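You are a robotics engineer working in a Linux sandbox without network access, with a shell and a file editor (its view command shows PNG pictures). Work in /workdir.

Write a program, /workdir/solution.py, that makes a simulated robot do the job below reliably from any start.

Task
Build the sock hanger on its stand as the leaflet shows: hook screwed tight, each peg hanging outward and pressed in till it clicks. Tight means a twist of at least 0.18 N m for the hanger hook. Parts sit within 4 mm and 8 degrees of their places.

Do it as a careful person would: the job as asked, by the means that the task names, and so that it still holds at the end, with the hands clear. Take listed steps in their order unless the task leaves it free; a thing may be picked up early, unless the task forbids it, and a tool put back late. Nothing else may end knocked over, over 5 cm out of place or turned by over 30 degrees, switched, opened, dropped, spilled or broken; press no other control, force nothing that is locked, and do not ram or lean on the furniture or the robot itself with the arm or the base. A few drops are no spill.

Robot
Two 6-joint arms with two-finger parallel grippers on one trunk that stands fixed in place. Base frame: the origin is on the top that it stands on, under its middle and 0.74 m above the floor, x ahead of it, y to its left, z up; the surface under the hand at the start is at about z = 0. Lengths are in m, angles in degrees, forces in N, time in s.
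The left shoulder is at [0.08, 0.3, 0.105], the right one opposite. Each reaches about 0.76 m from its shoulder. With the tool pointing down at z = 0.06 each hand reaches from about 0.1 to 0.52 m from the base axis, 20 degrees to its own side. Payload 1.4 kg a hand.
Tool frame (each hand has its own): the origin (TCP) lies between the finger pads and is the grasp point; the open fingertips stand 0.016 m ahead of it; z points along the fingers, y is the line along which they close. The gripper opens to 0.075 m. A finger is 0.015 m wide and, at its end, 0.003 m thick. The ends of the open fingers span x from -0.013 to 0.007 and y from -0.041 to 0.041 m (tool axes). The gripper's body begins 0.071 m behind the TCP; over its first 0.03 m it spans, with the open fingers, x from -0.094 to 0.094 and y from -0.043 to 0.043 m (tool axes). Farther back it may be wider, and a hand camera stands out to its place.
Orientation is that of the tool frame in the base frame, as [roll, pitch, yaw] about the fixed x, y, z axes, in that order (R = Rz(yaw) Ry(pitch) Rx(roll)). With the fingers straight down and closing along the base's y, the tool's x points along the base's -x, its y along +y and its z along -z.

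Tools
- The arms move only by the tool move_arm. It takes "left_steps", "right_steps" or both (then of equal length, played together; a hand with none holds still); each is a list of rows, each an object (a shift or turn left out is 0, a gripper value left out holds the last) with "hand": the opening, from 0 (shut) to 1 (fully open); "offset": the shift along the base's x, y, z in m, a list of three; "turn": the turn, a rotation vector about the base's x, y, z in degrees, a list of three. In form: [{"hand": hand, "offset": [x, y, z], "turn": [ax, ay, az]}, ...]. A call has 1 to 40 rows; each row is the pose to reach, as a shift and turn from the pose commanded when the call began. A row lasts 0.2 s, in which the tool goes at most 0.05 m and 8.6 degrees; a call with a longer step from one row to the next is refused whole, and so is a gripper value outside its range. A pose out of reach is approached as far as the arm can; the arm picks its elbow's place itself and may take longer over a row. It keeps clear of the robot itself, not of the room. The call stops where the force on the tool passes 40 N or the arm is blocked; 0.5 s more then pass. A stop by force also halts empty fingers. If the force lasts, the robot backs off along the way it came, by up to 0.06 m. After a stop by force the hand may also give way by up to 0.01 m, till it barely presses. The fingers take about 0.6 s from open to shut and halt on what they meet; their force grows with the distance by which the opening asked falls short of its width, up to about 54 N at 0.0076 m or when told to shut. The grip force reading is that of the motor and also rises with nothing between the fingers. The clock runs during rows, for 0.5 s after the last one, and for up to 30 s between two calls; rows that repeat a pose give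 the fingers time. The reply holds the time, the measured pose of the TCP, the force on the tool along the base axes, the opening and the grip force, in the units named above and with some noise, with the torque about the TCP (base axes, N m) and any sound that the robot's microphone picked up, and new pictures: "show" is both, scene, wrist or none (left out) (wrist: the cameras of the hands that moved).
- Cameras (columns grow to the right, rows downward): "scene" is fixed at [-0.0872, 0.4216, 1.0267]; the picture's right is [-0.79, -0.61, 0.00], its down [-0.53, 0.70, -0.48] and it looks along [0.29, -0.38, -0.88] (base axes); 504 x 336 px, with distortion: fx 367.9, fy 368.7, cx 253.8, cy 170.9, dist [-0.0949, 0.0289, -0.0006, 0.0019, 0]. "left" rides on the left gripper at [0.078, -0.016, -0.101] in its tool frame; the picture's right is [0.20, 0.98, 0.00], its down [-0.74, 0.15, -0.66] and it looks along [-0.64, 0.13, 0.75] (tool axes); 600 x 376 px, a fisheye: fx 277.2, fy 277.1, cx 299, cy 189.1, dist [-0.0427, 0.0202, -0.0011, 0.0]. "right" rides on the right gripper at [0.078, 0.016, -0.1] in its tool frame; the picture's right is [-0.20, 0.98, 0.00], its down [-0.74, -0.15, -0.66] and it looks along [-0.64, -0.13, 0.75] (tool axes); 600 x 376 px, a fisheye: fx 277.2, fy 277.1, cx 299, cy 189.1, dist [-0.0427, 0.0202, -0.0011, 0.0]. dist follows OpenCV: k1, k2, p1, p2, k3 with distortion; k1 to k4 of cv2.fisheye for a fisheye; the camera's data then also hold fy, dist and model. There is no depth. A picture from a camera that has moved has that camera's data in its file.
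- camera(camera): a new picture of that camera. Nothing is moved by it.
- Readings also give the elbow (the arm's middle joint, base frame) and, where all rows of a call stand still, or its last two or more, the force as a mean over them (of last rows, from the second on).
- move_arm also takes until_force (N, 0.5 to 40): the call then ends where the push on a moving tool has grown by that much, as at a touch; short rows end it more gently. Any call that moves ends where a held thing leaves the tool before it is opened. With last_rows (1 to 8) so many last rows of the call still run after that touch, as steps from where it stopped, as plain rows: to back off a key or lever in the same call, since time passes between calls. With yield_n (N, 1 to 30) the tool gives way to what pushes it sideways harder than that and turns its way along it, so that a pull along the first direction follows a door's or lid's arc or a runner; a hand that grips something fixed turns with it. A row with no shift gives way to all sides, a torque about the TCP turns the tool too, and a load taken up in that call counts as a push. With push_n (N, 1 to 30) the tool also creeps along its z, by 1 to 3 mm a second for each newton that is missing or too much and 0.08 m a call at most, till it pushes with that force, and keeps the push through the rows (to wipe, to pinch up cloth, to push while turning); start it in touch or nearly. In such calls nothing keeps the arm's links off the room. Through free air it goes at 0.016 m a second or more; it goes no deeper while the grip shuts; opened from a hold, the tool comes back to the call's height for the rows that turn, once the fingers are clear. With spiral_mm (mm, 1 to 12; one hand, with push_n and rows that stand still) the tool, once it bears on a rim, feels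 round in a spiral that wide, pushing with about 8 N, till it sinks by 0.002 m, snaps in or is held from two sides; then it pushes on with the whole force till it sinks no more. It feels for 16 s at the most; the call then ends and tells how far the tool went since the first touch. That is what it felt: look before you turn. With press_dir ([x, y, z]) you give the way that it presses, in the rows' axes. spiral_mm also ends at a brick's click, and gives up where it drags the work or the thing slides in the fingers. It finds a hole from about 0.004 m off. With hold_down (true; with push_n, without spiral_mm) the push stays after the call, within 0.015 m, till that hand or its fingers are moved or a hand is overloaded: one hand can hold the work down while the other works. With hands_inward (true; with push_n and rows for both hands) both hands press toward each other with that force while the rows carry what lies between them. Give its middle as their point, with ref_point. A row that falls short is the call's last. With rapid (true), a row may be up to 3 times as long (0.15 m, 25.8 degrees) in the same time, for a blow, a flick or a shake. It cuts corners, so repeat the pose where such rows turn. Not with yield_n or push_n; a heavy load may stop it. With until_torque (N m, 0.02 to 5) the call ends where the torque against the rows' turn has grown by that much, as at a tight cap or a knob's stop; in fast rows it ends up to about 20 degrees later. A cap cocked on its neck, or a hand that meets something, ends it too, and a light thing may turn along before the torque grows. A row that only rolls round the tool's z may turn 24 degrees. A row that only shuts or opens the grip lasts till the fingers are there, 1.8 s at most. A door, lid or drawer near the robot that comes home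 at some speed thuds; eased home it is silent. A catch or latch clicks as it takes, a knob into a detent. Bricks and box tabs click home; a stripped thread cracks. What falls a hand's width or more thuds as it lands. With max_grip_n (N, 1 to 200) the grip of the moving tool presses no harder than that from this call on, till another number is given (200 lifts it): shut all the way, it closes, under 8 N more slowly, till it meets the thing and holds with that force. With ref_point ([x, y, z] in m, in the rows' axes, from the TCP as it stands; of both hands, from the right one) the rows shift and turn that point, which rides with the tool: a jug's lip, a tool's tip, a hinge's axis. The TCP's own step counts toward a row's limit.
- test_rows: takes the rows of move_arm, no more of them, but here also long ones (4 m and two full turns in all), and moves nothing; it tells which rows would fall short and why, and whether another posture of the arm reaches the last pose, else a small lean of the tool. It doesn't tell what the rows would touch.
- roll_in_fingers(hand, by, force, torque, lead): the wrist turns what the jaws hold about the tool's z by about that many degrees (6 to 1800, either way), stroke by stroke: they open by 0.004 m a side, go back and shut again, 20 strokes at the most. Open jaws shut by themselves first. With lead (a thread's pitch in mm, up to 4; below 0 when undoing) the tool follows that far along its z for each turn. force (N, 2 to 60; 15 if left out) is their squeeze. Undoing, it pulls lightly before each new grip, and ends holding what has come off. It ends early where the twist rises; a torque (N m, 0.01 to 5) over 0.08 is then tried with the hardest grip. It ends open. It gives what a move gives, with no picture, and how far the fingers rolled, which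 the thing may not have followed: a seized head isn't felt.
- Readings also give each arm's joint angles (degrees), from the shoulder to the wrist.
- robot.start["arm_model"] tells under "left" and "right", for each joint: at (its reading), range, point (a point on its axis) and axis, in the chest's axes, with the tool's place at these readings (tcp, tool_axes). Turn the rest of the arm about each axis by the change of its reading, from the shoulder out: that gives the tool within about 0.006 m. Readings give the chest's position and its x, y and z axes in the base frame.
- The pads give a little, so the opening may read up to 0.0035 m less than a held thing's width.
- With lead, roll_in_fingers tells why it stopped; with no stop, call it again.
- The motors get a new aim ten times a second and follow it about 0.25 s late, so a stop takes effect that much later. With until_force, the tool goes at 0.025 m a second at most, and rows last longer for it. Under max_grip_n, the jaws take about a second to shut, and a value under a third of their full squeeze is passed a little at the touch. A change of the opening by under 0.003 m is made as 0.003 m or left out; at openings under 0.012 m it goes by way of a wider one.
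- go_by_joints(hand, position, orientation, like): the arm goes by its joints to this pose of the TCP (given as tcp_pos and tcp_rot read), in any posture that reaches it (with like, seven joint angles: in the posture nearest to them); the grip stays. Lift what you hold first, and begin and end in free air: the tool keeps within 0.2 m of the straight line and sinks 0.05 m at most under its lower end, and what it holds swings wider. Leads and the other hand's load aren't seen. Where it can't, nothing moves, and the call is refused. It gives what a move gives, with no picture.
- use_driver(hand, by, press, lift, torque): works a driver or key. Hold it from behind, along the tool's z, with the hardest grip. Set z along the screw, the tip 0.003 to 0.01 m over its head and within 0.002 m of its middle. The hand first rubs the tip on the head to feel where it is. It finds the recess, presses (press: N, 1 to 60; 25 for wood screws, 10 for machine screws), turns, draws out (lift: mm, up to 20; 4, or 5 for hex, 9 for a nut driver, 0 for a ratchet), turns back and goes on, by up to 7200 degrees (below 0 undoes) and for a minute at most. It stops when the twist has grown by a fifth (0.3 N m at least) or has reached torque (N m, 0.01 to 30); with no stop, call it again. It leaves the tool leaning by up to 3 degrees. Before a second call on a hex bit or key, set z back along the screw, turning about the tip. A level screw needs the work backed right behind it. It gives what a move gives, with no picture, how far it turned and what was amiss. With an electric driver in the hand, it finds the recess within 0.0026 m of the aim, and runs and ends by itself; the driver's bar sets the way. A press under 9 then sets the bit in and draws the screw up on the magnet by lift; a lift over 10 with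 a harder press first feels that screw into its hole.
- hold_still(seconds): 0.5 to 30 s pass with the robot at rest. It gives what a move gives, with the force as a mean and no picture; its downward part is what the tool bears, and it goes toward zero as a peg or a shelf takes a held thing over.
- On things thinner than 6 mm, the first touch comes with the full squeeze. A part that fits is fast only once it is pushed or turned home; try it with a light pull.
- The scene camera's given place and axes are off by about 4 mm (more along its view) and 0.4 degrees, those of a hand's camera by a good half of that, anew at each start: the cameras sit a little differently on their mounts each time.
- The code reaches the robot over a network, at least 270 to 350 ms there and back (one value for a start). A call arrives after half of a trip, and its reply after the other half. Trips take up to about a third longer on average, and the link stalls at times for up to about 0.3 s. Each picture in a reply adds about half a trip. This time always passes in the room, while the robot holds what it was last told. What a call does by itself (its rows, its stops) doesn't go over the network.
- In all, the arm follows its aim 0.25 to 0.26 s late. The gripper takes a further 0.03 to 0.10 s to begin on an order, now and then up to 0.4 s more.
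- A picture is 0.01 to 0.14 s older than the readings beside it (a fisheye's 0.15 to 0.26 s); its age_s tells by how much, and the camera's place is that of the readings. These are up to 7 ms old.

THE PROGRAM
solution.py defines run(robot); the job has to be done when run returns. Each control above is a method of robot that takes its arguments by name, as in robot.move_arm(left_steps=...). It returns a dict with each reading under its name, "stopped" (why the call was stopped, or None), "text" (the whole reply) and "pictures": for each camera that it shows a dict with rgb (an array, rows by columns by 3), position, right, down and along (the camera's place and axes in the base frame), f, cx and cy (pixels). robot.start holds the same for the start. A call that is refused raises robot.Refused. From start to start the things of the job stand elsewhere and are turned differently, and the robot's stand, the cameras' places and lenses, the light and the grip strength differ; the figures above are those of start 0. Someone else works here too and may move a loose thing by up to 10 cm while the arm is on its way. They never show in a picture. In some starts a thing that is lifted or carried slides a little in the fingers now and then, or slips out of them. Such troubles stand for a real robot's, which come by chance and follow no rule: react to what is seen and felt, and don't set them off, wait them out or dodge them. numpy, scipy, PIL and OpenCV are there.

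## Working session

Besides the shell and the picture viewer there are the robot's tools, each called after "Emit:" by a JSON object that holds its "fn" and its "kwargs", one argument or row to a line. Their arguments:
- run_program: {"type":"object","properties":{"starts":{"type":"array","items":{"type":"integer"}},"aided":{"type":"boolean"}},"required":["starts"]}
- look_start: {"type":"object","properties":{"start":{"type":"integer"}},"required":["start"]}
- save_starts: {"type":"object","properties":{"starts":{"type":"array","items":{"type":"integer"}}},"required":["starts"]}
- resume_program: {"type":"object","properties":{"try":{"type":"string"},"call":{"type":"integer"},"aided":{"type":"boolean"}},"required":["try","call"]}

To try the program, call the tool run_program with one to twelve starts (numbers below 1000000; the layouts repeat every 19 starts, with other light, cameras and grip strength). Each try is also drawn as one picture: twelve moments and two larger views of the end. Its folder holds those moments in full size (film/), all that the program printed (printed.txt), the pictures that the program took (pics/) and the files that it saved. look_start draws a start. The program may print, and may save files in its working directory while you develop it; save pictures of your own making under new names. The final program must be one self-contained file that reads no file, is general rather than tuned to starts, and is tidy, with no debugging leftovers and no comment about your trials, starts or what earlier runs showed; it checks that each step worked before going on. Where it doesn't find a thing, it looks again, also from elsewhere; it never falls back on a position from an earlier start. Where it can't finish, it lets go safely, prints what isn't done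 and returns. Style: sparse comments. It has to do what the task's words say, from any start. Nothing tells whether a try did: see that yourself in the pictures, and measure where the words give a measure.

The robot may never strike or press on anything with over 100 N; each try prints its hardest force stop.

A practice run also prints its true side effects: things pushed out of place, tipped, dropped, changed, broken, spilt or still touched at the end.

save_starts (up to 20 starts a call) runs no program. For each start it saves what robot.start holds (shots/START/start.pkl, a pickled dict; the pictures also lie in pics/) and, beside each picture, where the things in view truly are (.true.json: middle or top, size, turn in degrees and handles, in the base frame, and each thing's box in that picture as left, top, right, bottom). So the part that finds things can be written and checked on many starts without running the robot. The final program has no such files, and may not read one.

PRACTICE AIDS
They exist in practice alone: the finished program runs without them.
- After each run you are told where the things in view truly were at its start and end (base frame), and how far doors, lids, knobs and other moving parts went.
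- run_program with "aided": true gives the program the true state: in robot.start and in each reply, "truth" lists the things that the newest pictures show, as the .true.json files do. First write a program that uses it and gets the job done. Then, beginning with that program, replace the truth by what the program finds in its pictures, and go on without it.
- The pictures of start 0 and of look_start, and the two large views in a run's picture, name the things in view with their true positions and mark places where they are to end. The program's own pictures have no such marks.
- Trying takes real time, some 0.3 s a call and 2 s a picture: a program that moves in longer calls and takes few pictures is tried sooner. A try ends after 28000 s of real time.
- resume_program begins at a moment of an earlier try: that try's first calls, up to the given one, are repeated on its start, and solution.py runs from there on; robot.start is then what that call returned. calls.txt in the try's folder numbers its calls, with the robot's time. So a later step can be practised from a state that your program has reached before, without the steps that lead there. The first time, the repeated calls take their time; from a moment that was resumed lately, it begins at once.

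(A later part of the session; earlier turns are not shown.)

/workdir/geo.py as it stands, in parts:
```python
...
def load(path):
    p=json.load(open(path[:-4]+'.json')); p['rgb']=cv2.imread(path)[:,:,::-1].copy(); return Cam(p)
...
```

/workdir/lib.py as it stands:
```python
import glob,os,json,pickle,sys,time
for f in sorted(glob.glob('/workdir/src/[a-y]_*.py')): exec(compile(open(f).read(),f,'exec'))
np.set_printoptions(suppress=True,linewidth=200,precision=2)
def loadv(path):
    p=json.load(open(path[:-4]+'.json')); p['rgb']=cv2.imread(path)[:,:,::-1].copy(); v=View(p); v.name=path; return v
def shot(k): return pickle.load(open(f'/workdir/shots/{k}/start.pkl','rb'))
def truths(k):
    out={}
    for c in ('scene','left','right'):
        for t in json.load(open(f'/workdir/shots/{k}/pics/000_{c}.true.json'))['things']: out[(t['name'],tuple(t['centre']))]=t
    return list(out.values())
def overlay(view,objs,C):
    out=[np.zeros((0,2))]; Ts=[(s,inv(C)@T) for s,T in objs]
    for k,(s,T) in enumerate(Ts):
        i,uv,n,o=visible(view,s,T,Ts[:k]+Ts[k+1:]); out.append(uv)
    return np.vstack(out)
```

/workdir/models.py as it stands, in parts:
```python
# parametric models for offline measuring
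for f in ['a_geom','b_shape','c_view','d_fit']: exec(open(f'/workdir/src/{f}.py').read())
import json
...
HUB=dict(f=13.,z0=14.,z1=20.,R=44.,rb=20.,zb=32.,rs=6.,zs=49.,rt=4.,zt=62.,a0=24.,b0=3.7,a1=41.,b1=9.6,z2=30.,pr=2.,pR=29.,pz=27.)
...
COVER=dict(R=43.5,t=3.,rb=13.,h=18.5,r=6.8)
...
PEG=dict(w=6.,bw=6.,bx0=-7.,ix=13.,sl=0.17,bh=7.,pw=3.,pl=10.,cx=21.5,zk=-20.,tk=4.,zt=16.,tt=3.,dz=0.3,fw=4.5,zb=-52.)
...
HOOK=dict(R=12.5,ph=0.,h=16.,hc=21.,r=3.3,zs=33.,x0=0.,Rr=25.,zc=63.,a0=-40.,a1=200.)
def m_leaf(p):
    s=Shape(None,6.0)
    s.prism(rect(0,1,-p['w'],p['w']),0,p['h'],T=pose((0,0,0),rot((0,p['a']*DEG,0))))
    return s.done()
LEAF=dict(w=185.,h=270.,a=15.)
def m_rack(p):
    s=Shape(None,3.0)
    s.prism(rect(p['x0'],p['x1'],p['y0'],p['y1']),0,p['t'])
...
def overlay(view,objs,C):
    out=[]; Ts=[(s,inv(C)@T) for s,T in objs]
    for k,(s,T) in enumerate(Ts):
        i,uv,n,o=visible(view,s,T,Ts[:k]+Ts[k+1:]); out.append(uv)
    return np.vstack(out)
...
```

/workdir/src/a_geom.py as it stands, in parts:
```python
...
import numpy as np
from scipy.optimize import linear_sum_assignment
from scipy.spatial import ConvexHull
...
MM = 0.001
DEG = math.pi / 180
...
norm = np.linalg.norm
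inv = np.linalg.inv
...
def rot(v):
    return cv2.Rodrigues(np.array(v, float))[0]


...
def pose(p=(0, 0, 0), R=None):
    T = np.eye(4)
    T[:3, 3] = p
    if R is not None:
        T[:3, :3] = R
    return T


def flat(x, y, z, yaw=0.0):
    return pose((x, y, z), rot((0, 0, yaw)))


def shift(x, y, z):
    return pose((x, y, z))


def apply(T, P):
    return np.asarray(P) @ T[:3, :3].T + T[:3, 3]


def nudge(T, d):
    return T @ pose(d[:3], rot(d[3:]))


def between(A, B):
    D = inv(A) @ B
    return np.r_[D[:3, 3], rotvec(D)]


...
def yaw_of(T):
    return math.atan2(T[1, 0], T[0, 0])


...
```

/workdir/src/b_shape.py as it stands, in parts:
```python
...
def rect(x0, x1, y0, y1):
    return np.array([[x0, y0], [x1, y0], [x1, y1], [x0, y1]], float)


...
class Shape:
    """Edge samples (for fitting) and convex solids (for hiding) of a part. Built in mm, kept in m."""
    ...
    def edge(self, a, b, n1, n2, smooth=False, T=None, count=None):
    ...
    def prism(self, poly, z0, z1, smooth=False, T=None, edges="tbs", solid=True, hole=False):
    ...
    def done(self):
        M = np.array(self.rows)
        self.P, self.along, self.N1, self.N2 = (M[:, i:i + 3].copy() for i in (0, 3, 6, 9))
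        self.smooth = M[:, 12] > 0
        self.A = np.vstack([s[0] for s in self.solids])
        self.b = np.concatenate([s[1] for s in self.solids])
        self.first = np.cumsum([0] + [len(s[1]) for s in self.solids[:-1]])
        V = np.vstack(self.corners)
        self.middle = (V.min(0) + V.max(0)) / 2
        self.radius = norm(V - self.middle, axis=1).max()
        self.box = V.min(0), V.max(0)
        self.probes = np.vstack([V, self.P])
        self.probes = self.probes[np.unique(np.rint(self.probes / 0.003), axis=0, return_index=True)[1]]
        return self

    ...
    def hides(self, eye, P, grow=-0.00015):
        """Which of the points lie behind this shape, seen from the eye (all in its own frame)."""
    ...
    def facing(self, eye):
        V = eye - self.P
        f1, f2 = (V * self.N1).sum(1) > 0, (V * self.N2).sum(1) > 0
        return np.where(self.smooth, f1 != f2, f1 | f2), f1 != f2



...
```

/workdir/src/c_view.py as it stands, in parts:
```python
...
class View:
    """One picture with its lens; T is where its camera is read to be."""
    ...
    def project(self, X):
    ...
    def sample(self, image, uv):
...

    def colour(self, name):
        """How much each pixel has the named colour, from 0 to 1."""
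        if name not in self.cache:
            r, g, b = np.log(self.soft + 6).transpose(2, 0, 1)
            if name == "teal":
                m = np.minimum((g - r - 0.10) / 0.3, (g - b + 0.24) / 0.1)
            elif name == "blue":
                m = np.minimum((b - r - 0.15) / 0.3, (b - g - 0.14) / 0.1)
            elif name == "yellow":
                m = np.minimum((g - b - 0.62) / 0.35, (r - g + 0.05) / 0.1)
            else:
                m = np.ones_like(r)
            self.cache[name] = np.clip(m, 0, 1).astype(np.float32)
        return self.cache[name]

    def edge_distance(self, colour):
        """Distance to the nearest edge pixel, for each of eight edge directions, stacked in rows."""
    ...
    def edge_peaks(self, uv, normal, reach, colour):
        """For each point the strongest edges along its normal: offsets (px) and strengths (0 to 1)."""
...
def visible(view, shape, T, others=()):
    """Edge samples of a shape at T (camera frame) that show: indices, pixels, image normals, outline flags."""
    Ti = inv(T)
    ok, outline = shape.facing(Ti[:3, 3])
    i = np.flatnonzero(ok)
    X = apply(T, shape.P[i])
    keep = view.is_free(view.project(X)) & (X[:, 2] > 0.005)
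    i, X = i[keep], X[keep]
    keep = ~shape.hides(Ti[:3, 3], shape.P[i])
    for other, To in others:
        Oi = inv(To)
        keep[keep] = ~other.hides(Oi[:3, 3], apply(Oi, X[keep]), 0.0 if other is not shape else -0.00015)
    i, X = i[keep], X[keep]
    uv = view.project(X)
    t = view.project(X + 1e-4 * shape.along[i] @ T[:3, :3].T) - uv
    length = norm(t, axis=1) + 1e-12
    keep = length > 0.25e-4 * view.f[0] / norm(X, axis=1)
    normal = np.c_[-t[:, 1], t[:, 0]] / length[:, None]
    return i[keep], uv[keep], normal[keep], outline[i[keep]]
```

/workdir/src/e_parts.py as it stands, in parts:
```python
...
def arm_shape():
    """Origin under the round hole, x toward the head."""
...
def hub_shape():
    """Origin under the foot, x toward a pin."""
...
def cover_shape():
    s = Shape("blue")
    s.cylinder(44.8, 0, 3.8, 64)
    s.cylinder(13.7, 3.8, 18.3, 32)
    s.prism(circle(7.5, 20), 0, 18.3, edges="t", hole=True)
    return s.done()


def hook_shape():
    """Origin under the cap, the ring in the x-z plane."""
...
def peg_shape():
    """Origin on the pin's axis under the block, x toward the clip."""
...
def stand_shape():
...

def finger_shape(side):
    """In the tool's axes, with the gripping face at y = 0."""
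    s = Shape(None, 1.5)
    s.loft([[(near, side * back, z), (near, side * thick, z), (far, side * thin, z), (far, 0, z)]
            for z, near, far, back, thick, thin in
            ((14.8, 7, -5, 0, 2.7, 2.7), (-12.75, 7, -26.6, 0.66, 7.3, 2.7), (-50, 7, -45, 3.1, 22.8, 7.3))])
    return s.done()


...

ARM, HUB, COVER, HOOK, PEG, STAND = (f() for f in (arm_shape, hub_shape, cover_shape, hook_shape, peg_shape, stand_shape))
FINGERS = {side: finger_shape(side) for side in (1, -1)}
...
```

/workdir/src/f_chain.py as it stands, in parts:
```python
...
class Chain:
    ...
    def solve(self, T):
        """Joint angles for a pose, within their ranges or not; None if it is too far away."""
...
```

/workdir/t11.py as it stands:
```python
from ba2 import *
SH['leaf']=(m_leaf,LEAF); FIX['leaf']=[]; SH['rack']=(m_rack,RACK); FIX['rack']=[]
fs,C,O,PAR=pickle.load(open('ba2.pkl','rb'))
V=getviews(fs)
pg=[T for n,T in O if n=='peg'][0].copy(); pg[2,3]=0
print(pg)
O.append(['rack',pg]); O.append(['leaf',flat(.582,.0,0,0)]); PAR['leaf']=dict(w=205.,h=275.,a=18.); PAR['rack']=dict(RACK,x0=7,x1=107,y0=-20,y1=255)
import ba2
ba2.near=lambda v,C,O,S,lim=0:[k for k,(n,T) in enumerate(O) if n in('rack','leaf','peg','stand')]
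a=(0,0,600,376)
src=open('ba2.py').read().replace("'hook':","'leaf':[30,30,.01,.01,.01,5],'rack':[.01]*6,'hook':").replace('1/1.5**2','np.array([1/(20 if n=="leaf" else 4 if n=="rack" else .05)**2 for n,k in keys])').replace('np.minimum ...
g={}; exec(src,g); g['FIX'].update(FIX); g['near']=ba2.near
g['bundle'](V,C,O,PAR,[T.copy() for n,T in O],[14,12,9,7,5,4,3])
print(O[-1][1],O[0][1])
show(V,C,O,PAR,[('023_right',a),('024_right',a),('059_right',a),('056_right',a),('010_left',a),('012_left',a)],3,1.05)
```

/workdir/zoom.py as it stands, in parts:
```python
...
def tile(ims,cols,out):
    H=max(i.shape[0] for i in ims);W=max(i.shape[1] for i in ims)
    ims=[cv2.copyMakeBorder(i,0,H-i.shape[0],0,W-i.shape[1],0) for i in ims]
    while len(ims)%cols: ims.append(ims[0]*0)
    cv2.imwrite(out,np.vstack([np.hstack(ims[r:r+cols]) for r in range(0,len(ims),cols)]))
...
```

View /workdir/v/a.png

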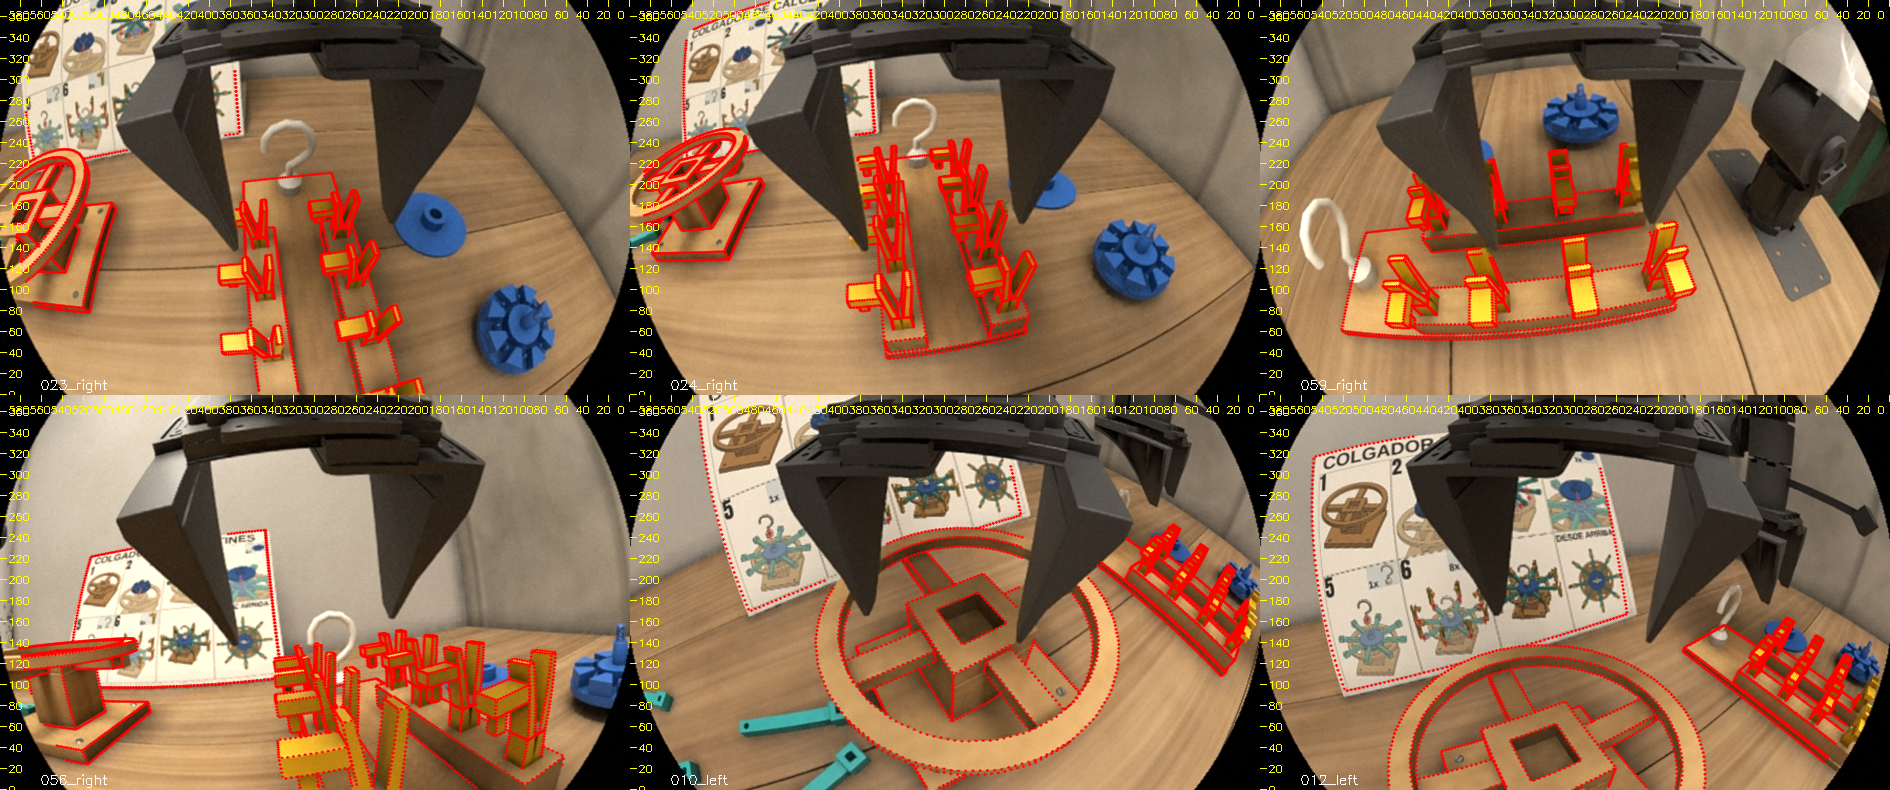

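```bash
cd /workdir && mkdir -p old && cp -r src old/src1 && sed -i "s#/workdir/src/#/workdir/old/src1/#" models.py && cat > src/d_fit.py <<'E'


# ---------------------------------------------------------------- fitting shapes to pictures

RANDOM = np.random.default_rng(1)
UNITS = np.array([MM, MM, MM, DEG, DEG, DEG])


def doubt(*sigma):
    return np.diag((np.array(sigma, float) * UNITS) ** 2)


def carried(cov, source, target):
    """A doubt about a pose, given in the frame source, as it looks in the frame target."""
    M = inv(target) @ source
    R = M[:3, :3]
    A = np.block([[R, np.cross(M[:3, 3], R.T).T], [np.zeros((3, 3)), R]])
    return A @ cov @ A.T


class Body:
    """Shapes that move as one. T is in the base frame, or in the camera's if held; cov is its doubt at the pivot."""

    def __init__(self, shapes, T, cov=None, held=False, pivot=np.eye(4), weight=1.0):
        self.shapes = [(shapes, np.eye(4))] if isinstance(shapes, Shape) else list(shapes)
        self.T, self.prior, self.cov, self.pivot = T.copy(), T.copy(), cov, pivot
        self.held, self.weight = held, weight
        self.score, self.seen, self.left = 0.0, 0, cov

    def moved(self, d):
        return nudge(self.T @ self.pivot, d) @ inv(self.pivot)

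    def off(self):
        return between(self.prior @ self.pivot, self.T @ self.pivot)

    def placed(self, eye):
        T = self.T if self.held else inv(eye.T) @ self.T
        return [(s, T @ L) for s, L in self.shapes]


def edge_points(view, eye, bodies, blockers=()):
    """For each body and each of its shapes the visible samples: points, directions, pixels, normals, shape."""
    placed = [b.placed(eye) for b in list(bodies) + list(blockers)]
    everything = [p for group in placed for p in group]
    out = []
    for body, group in zip(bodies, placed):
        parts = []
        for (shape, L), here in zip(body.shapes, group):
            i, uv, normal = visible(view, shape, here[1], [p for p in everything if p is not here])
            if len(i):
                parts.append((apply(L, shape.P[i]), shape.along[i] @ L[:3, :3].T, uv, normal, shape))
        out.append(parts)
    return out


def batch_poses(D):
    T = np.tile(np.eye(4), (len(D), 1, 1))
    T[:, :3, :3], T[:, :3, 3] = Rotation.from_rotvec(D[:, 3:]).as_matrix(), D[:, :3]
    return T


def nearness(view, M, P, along, colour, width):
    """For each of the poses M (camera frame), how many of the samples lie on like edges of the picture."""
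    Rt = M[:, :3, :3].transpose(0, 2, 1).astype(np.float32)
    X = P.astype(np.float32) @ Rt + M[:, None, :3, 3].astype(np.float32)
    uv = view.project(X)
    t = view.project(X + 1e-3 * along.astype(np.float32) @ Rt) - uv
    layer = np.rint(np.arctan2(t[..., 0], -t[..., 1]) * 8 / math.pi).astype(int) % 8
    u = np.clip(np.rint(uv[..., 0]), 0, view.w - 1).astype(int)
    v = np.clip(np.rint(uv[..., 1]), 0, view.h - 1).astype(int)
    d = view.edge_distance(colour)[layer * view.h + v, u]
    return np.where(view.free[v, u] > 0, 1 / (1 + (d / width) ** 2), 0.35).sum(1)


def search(view, eye, bodies, free, blockers=(), cov=None, count=250, rounds=9, blur=6.0):
    """Moves one body, or the eye, within its doubt to where the shapes' edges lie on the picture's."""
    cov = free.cov if cov is None else cov
    spread, stiff = np.linalg.cholesky(cov), inv(cov)
    use = [b for b in bodies if b is free or (free is eye and not b.held)]
    rest = [b for b in bodies if b not in use] + list(blockers)
    score = 0.0
    for k in range(rounds):
        if k % 3 == 0:
            found = [(b, p) for b, parts in zip(use, edge_points(view, eye, use, rest)) for p in parts]
            total = sum(len(p[0]) for _, p in found)
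            if total < 8:
                return 0.0
            stride = 1 + total // 260
            found = [(b, p[0][::stride], p[1][::stride], p[4].colour) for b, p in found]
        D = RANDOM.standard_normal((count * (3 if k == 0 else 1), 6)) @ spread.T
        D[0] = 0
        trial = free.T @ free.pivot @ batch_poses(D) @ inv(free.pivot)
        width = blur * (1.3 / blur) ** (k / (rounds - 1))
        gain, n = 0.0, 0
        for body, P, along, colour in found:
            M = inv(trial) @ body.T if free is eye else trial if body.held else inv(eye.T) @ trial
            gain, n = gain + body.weight * nearness(view, M, P, along, colour, width), n + body.weight * len(P)
        away = free.off() + D
        best = np.argsort(0.003 * ((away @ stiff) * away).sum(1) - gain / n)[:max(8, count // 20)]
        free.T, score = trial[best[0]], gain[best[0]] / n
        E = D[best] - D[best[0]]
        spread = np.linalg.cholesky(0.55 * E.T @ E / len(E) + 0.2 * spread @ spread.T + 1e-14 * np.eye(6))
    return score


def refine(view, eye, bodies, blockers=(), reaches=(4, 3, 2)):
    """Least squares on the edges, for the eye and every body that has a doubt. Sets their score, seen and left."""
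    free = [b for b in [eye] + list(bodies) if b.cov is not None]
    slot = {id(b): slice(6 * k, 6 * k + 6) for k, b in enumerate(free)}
    stiff = block_diag(*[inv(b.cov) for b in free])
    for reach in reaches:
        groups = []
        for body, parts in zip(bodies, edge_points(view, eye, bodies, blockers)):
            body.score, body.seen = 0.0, sum(len(p[0]) for p in parts)
            if parts:
                peaks = [view.edge_peaks(p[2], p[3], reach, p[4].colour) for p in parts]
                groups.append([body] + [np.vstack([p[j] for p in parts]) for j in (0, 2, 3)]
                              + [np.vstack([p[j] for p in peaks]) for j in (0, 1)])
        for width in np.geomspace(0.7 * reach, max(0.7, 0.25 * reach), 4):
            H, g = stiff, -stiff @ np.concatenate([b.off() for b in free])
            for body, P, uv0, normal, offset, strength in groups:
                M = body.T if body.held else inv(eye.T) @ body.T
                X = apply(M, P)
                uv = view.project(X)
                r = offset - ((uv - uv0) * normal).sum(1)[:, None]
                w = strength / (1 + (r / width) ** 2) ** 2
                pick = np.argmax(w, axis=1)[:, None]
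                r, w, s = (np.take_along_axis(a, pick, 1)[:, 0] for a in (r, w, strength))
                body.score = float(np.mean(np.minimum(1, 2.5 * s) / (1 + (r / 0.9) ** 4)))
                slope = np.stack([((view.project(X + e) - uv) * normal).sum(1) for e in 1e-6 * np.eye(3)], 1) / 1e-6
                J = np.zeros((len(X), len(stiff)))
                for b, F, sign in ((body, M @ body.pivot, 1), (eye, eye.pivot, -1)):
                    if b.cov is not None and not (b is eye and body.held):
                        local = slope @ F[:3, :3]
                        J[:, slot[id(b)]] = sign * np.c_[local, np.cross(apply(inv(F), X), local)]
                w = w * body.weight * np.minimum(1, (0.16 / norm(X, axis=1)) ** 2)
                H, g = H + J.T @ (J * w[:, None]), g + J.T @ (w * r)
            step = np.linalg.solve(H, g)
            for b in free:
                b.T = b.moved(step[slot[id(b)]])
    cov = inv(H)
    for b in free:
        b.left = cov[slot[id(b)], slot[id(b)]]
    return sum(b.score * b.seen for b in bodies) / max(sum(b.seen for b in bodies), 1)
E
python3 - <<'E'
s=open('src/a_geom.py').read()
s=s.replace("from scipy.optimize","from scipy.linalg import block_diag\nfrom scipy.optimize")
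open('src/a_geom.py','w').write(s)
s=open('src/b_shape.py').read()
s=s.replace("return np.where(self.smooth, f1 != f2, f1 | f2), f1 != f2","return np.where(self.smooth, f1 != f2, f1 | f2)")
s=s.replace('''        V = np.vstack(self.corners)
''','''        V = np.vstack(self.corners)
        self.ribs = [np.vstack([C, (C + np.roll(C, 1, 0)) / 2, (C + np.roll(C, len(C) // 2, 0)) / 2]) for C in self.corners]
''')
open('src/b_shape.py','w').write(s)
s=open('src/c_view.py').read()
s=s.replace("indices, pixels, image normals, outline flags.","indices, pixels and image normals.")
s=s.replace('''    ok, outline = shape.facing(Ti[:3, 3])
    i = np.flatnonzero(ok)
''','''    i = np.flatnonzero(shape.facing(Ti[:3, 3]))
''').replace("return i[keep], uv[keep], normal[keep], outline[i[keep]]","return i[keep], uv[keep], normal[keep]")
s=s.replace('''    keep = ~shape.hides(Ti[:3, 3], shape.P[i])
    for other, To in others:
        Oi = inv(To)
        keep[keep] = ~other.hides(Oi[:3, 3], apply(Oi, X[keep]), 0.0 if other is not shape else -0.00015)
''','''    keep = ~shape.hides(Ti[:3, 3], shape.P[i])
    centre = apply(T, shape.middle)
    for other, To in others:
        there = apply(To, other.middle)
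        s = min(1.0, max(0.0, there @ centre / (centre @ centre)))
        if keep.any() and norm(there - s * centre) < other.radius + shape.radius:
            Oi = inv(To)
            keep[keep] = ~other.hides(Oi[:3, 3], apply(Oi, X[keep]))
''')
s=s.replace('''    def colour(self, name):''','''    def cover(self, placed, grow=0):
        """The pixels that shapes (placed in the camera's frame) take up."""
        mask = np.zeros((self.h, self.w), np.uint8)
        for shape, T in placed:
            for ribs in shape.ribs:
                X = apply(T, ribs)
                X = X[X[:, 2] > (0.0 if self.fisheye else 0.05)]
                if len(X) > 2:
                    cv2.fillConvexPoly(mask, cv2.convexHull(np.rint(self.project(X) * 8).astype(np.int32)), 1, shift=3)
        return cv2.dilate(mask, np.ones((2 * grow + 1, 2 * grow + 1))) > 0

    def colour(self, name):''')
s=s.replace('''            else:
                m = np.ones_like(r)
''','''            else:
                m = np.ones_like(r)
''')
open('src/c_view.py','w').write(s)
s=open('src/e_parts.py').read()
s=s.replace('''def finger_shape''','''def rack_shape():
    """Origin under the pin of the first peg, x as the pegs face."""
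    s = Shape(None, 3.0)
    s.prism(rect(4.7, 109.1, -17, 250), 0, 7.7)
    for x in (0, 72):
        s.prism(rect(x + 7.1, x + 34.9, -14.7, 165.1), 7.7, 27.1)
    return s.done()


def leaflet_shape():
    s = Shape(None, 6.0)
    s.prism(rect(0, 1, -209, 209), 0, 296, T=pose(R=rot((0, 25.5 * DEG, 0))))
    return s.done()


def finger_shape''')
s=s.replace('''ARM, HUB, COVER, HOOK, PEG, STAND = (f() for f in (arm_shape, hub_shape, cover_shape, hook_shape, peg_shape, stand_shape))''','''ARM, HUB, COVER, HOOK, PEG = arm_shape(), hub_shape(), cover_shape(), hook_shape(), peg_shape()
STAND, RACK, LEAFLET = stand_shape(), rack_shape(), leaflet_shape()
PEGS_IN_RACK = [shift(0.072 * row, 0.05 * k, 0.0602) for row in range(2) for k in range(4)]
HOOK_ON_RACK = shift(0.057, 0.230, 0.008)''')
open('src/e_parts.py','w').write(s)
s=open('lib.py').read()
s=s.replace("i,uv,n,o=visible","i,uv,n=visible")
open('lib.py','w').write(s)
E
cat > t12.py <<'E'
from lib import *
from zoom import zoom,tile
def find_stand(view,eye):
    top=np.flatnonzero((np.abs(STAND.P[:,2]-0.0897)<1e-4))[::5]
    grid=np.array([(x,y,0,0,0,0) for x in np.arange(0.2,0.62,0.007) for y in np.arange(-0.45,0.5,0.007)])
    gain=nearness(view,inv(eye.T)@batch_poses(grid),STAND.P[top],STAND.along[top],None,2.0)
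    best=None
    for n in range(4):
        k=np.argmax(gain); gain[norm(grid-grid[k],axis=1)<0.04]=0
        for yaw in (0,30,-30):
            b=Body(STAND,flat(*grid[k,:3],yaw*DEG),doubt(6,6,.1,.01,.01,12))
            s=search(view,eye,[b],b,count=60,rounds=4,blur=3)
            if best is None or s>best[0]: best=s,b
            if yaw==0: print('   ',n,round(s,2),end='')
    b=best[1]; b.prior=b.T.copy(); refine(view,eye,[b]); return b
ims=[]
for k in range(19):
    t=time.time(); d=shot(k); v=View(d['pictures']['scene']); eye=Body([],v.T)
    b=find_stand(v,eye)
    L=Body(LEAFLET,flat(b.T[0,3]+.2,b.T[1,3],0,0),doubt(25,50,.1,.01,.01,5)); s=search(v,eye,[L],L,[b],blur=10); refine(v,eye,[L],[b])
    print(k,b.T[:2,3]*1000,round(yaw_of(b.T)/DEG,1),round(b.score,2),'leaf',(L.T[:2,3]-b.T[:2,3])*1000,round(yaw_of(L.T)/DEG,1),round(s,2),round(L.score,2),round(time.time()-t,1))
    im=v.rgb[:,:,::-1].copy()
    for u in overlay(v,[(STAND,b.T),(LEAFLET,L.T)],v.T): im[int(u[1]+.5),int(u[0]+.5)]=(0,0,255)
    ims.append(im[:260,40:440])
tile(ims,5,'v/a.png')
E
python3 t12.py
```

```text
    0 0.75    1 0.39    2 0.38    3 0.360 [375.86  20.28] 0.2 0.74 leaf [200.32 -37.85] 1.4 0.68 0.63 0.5
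    0 0.79    1 0.41    2 0.38    3 0.451 [389.89  79.68] -0.1 0.83 leaf [145.83  49.96] -1.8 0.71 0.57 0.4
    0 0.79    1 0.42    2 0.39    3 0.342 [384.93 263.53] -0.3 0.82 leaf [184.83 -41.62] -1.9 0.68 0.67 0.4
    0 0.78    1 0.35    2 0.34    3 0.43 [382.    18.18] -0.2 0.79 leaf [187.44  57.62] -3.0 0.7 0.73 0.4
    0 0.78    1 0.45    2 0.36    3 0.44 [381.59  61.31] 0.4 0.79 leaf [175.84  61.43] 2.8 0.62 0.64 0.4
    0 0.81    1 0.37    2 0.36    3 0.45 [389.83  20.56] 0.5 0.79 leaf [145.24  75.87] -6.7 0.79 0.79 0.4
    0 0.81    1 0.39    2 0.38    3 0.366 [379.08  65.44] -0.6 0.87 leaf [186.26  37.67] -5.1 0.71 0.66 0.4
    0 0.77    1 0.38    2 0.35    3 0.387 [395.61  17.24] 0.5 0.8 leaf [144.59   9.65] 0.8 0.74 0.5 0.4
    0 0.76    1 0.31    2 0.33    3 0.368 [378.69  72.07] 0.2 0.77 leaf [163.39  46.12] -3.3 0.83 0.85 0.4
    0 0.8    1 0.34    2 0.32    3 0.369 [376.48  69.49] -0.1 0.8 leaf [123.66 -39.21] 0.5 0.73 0.75 0.4
    0 0.76    1 0.39    2 0.38    3 0.3710 [389.61  13.87] -0.1 0.75 leaf [ 143.48 -108.53] 2.0 0.74 0.67 0.4
    0 0.74    1 0.39    2 0.31    3 0.3711 [384.    19.51] 0.1 0.78 leaf [159.73 -43.38] -5.3 0.63 0.66 0.4
    0 0.66    1 0.36    2 0.39    3 0.3812 [380.65 280.08] 0.4 0.66 leaf [164.8   91.23] 8.2 0.67 0.51 0.5
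    0 0.64    1 0.41    2 0.37    3 0.3813 [373.51 262.94] -0.3 0.67 leaf [167.66  13.17] -3.9 0.73 0.51 0.4
    0 0.76    1 0.42    2 0.41    3 0.3714 [379.55  21.95] 0.2 0.83 leaf [169.75  56.53] -2.2 0.69 0.28 0.4
    0 0.76    1 0.39    2 0.35    3 0.3515 [387.01  80.21] -0.0 0.77 leaf [177.73  80.35] -4.7 0.8 0.79 0.4
    0 0.8    1 0.38    2 0.35    3 0.3216 [381.59  19.92] -0.5 0.85 leaf [165.72  51.27] 2.7 0.6 0.55 0.4
    0 0.79    1 0.33    2 0.41    3 0.4117 [379.79  71.17] 0.2 0.84 leaf [187.28  33.86] -2.8 0.67 0.52 0.4
    0 0.8    1 0.4    2 0.37    3 0.3518 [377.67  21.07] -0.3 0.82 leaf [128.69  39.67] 1.3 0.75 0.79 0.5
```

View /workdir/v/a.png

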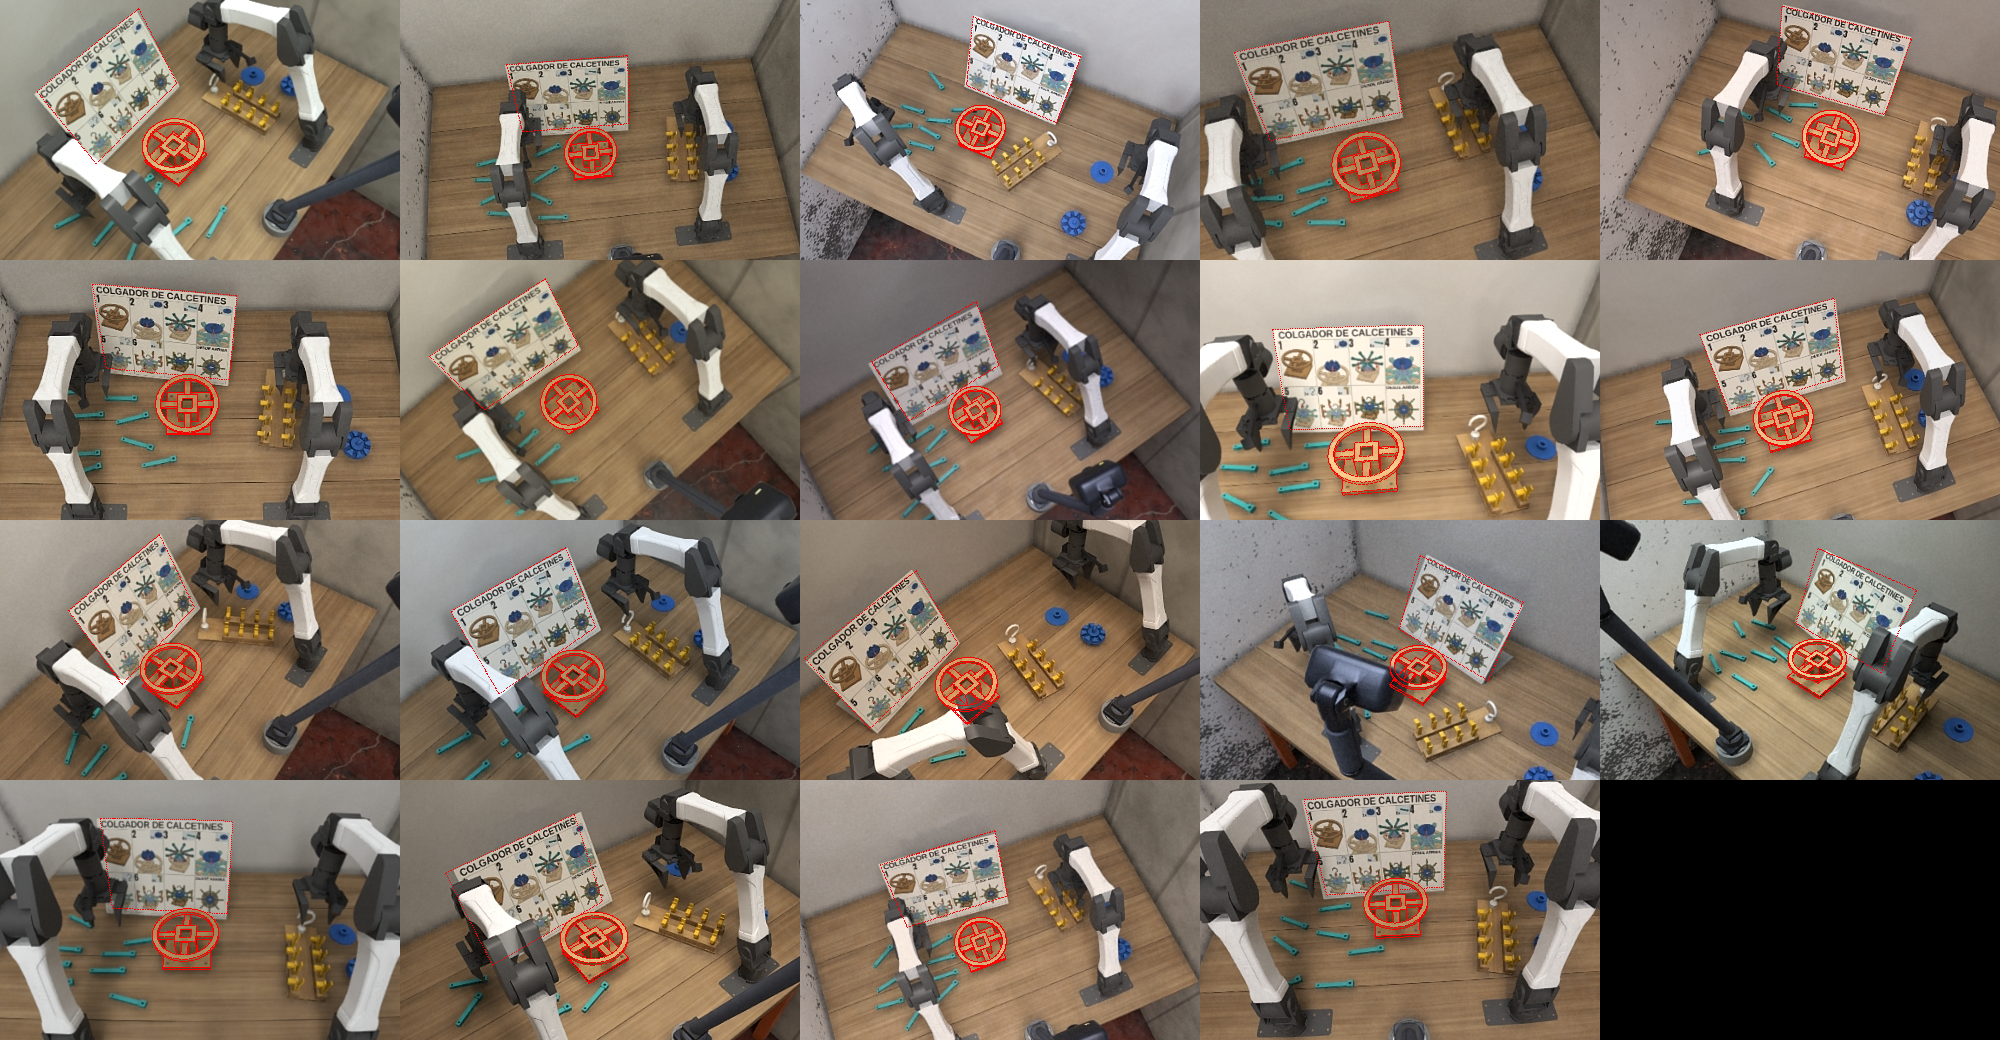

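```bash
cd /workdir && cat > t13.py <<'E'
from lib import *
fs,C,O,PAR=pickle.load(open('ba2.pkl','rb'))
L=flat(0.5763,-0.0046,0,0.0164)@pose(R=rot((0,25.5*DEG,0)))
ims=[]
for name in ('002_start0/pics/012_left','002_start0/pics/014_left','002_start0/pics/015_left','003_start0/pics/056_right'):
    i=[k for k,f in enumerate(fs) if name in f][0]; v=loadv(fs[i])
    zz,yy=np.mgrid[310:-10:-.5,230:-230:-.5]
    X=apply(inv(C[i])@L,np.stack([0*yy,yy,zz],-1)*MM)
    im=v.sample(v.rgb,v.project(X))[:,:,::-1].copy()
    for y in range(-200,201,50): cv2.line(im,(int((230-y)*2),0),(int((230-y)*2),10),(0,0,255)); cv2.putText(im,str(y),(int((230-y)*2),22),0,.4,(0,0,255))
    for z in range(0,301,50): cv2.line(im,(0,int((310-z)*2)),(10,int((310-z)*2)),(0,0,255)); cv2.putText(im,str(z),(10,int((310-z)*2)),0,.4,(0,0,255))
    ims.append(im)
from zoom import tile
tile(ims,2,'v/a.png')
E
python3 t13.py
```

```text
(no output)
```

View /workdir/v/a.png

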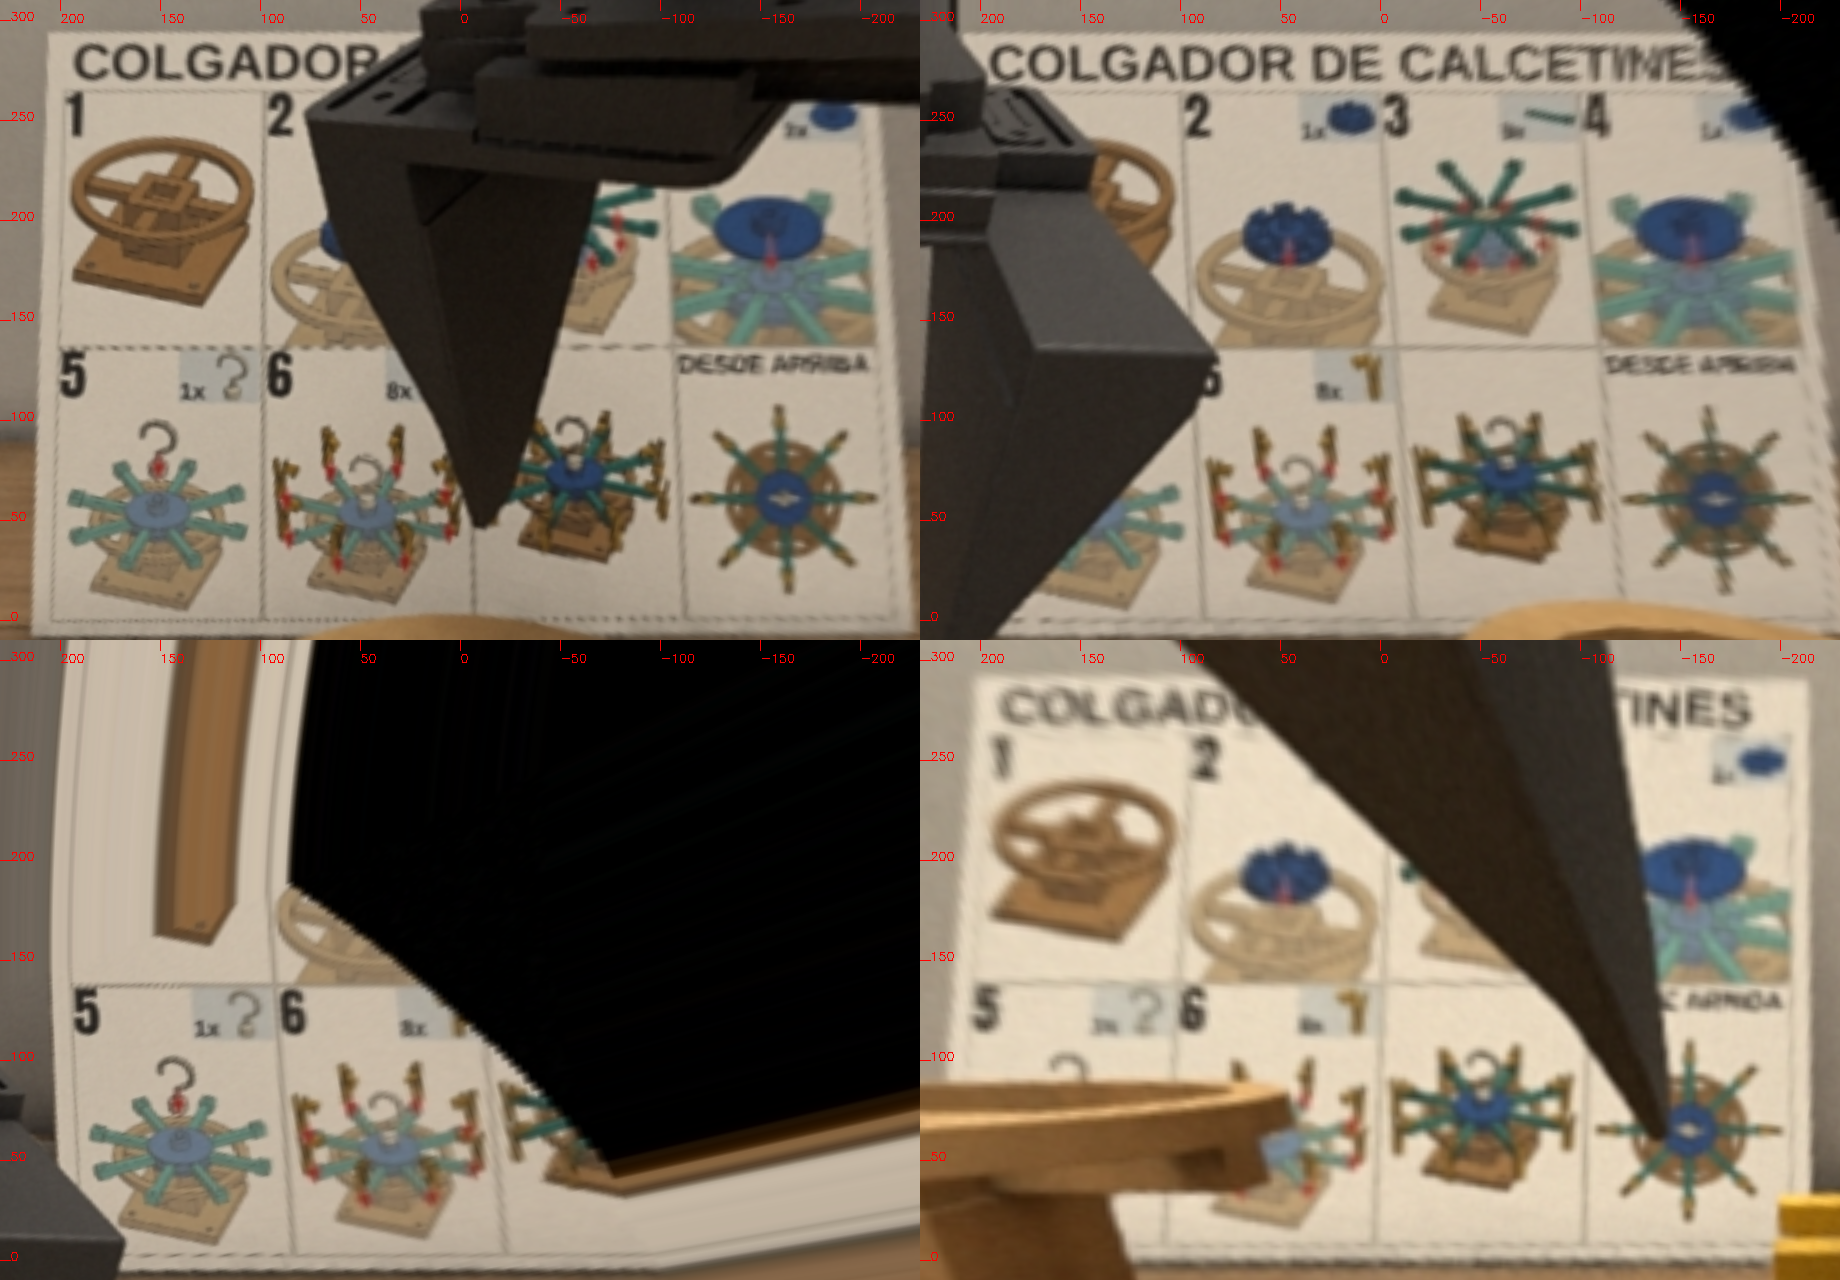

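```bash
cd /workdir && python3 - <<'E'
s=open('models.py').read()
s=s.replace('''    return s.done()
LEAF''','''    T=pose((0,0,0),rot((0,p['a']*DEG,0)))
    for y in (-1,0,1): s.edge((0,y*p['dy'],15),(0,y*p['dy'],260),(-1,0,0),(-1,0,0),T=T)
    s.edge((0,-195,p['zm']),(0,195,p['zm']),(-1,0,0),(-1,0,0),T=T)
    return s.done()
LEAF''')
open('models.py','w').write(s)
E
sed -i "s/flat(.582,.0,0,0)\]); PAR\['leaf'\]=dict(w=205.,h=275.,a=18.)/flat(.562,-.002,0,0.016)]); PAR['leaf']=dict(w=207.,h=300.,a=29.,dy=100.,zm=140.)/; s/\[14,12,9,7,5,4,3\]/[6,5,5,4,4,3,3]/" t11.py && python3 t11.py | tail -10
```

```text
peg w=5.83 bw=5.93 bx0=-6.90 ix=12.84 sl=0.11 bh=7.23 pw=2.75 pl=10.20 cx=21.02 zk=-18.66 tk=4.89 zt=15.23 tt=3.42 dz=0.06 fw=6.88 zb=-33.33
leaf w=211.33 h=300.58? a=27.93 dy=102.14 zm=139.94
rack x0=4.64 x1=109.14 y0=-16.84 y1=249.87 t=7.35 a0=7.11 a1=34.83 b0=-18.85 b1=165.13 h=27.07
[[ 9.99816297e-01 -1.91669609e-02 -1.60094664e-07  5.66533378e-01]
 [ 1.91669609e-02  9.99816297e-01  9.08474485e-06 -8.68193828e-03]
 [-1.40616950e-08 -9.08614448e-06  1.00000000e+00  6.91307812e-07]
 [ 0.00000000e+00  0.00000000e+00  0.00000000e+00  1.00000000e+00]] [[ 9.99998005e-01  1.99726711e-03 -8.91354845e-06  3.81043028e-01]
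 [-1.99726704e-03  9.99998005e-01  8.11129201e-06  2.04821517e-02]
 [ 8.92973109e-06 -8.09347309e-06  1.00000000e+00 -6.39708233e-08]
 [ 0.00000000e+00  0.00000000e+00  0.00000000e+00  1.00000000e+00]]
```

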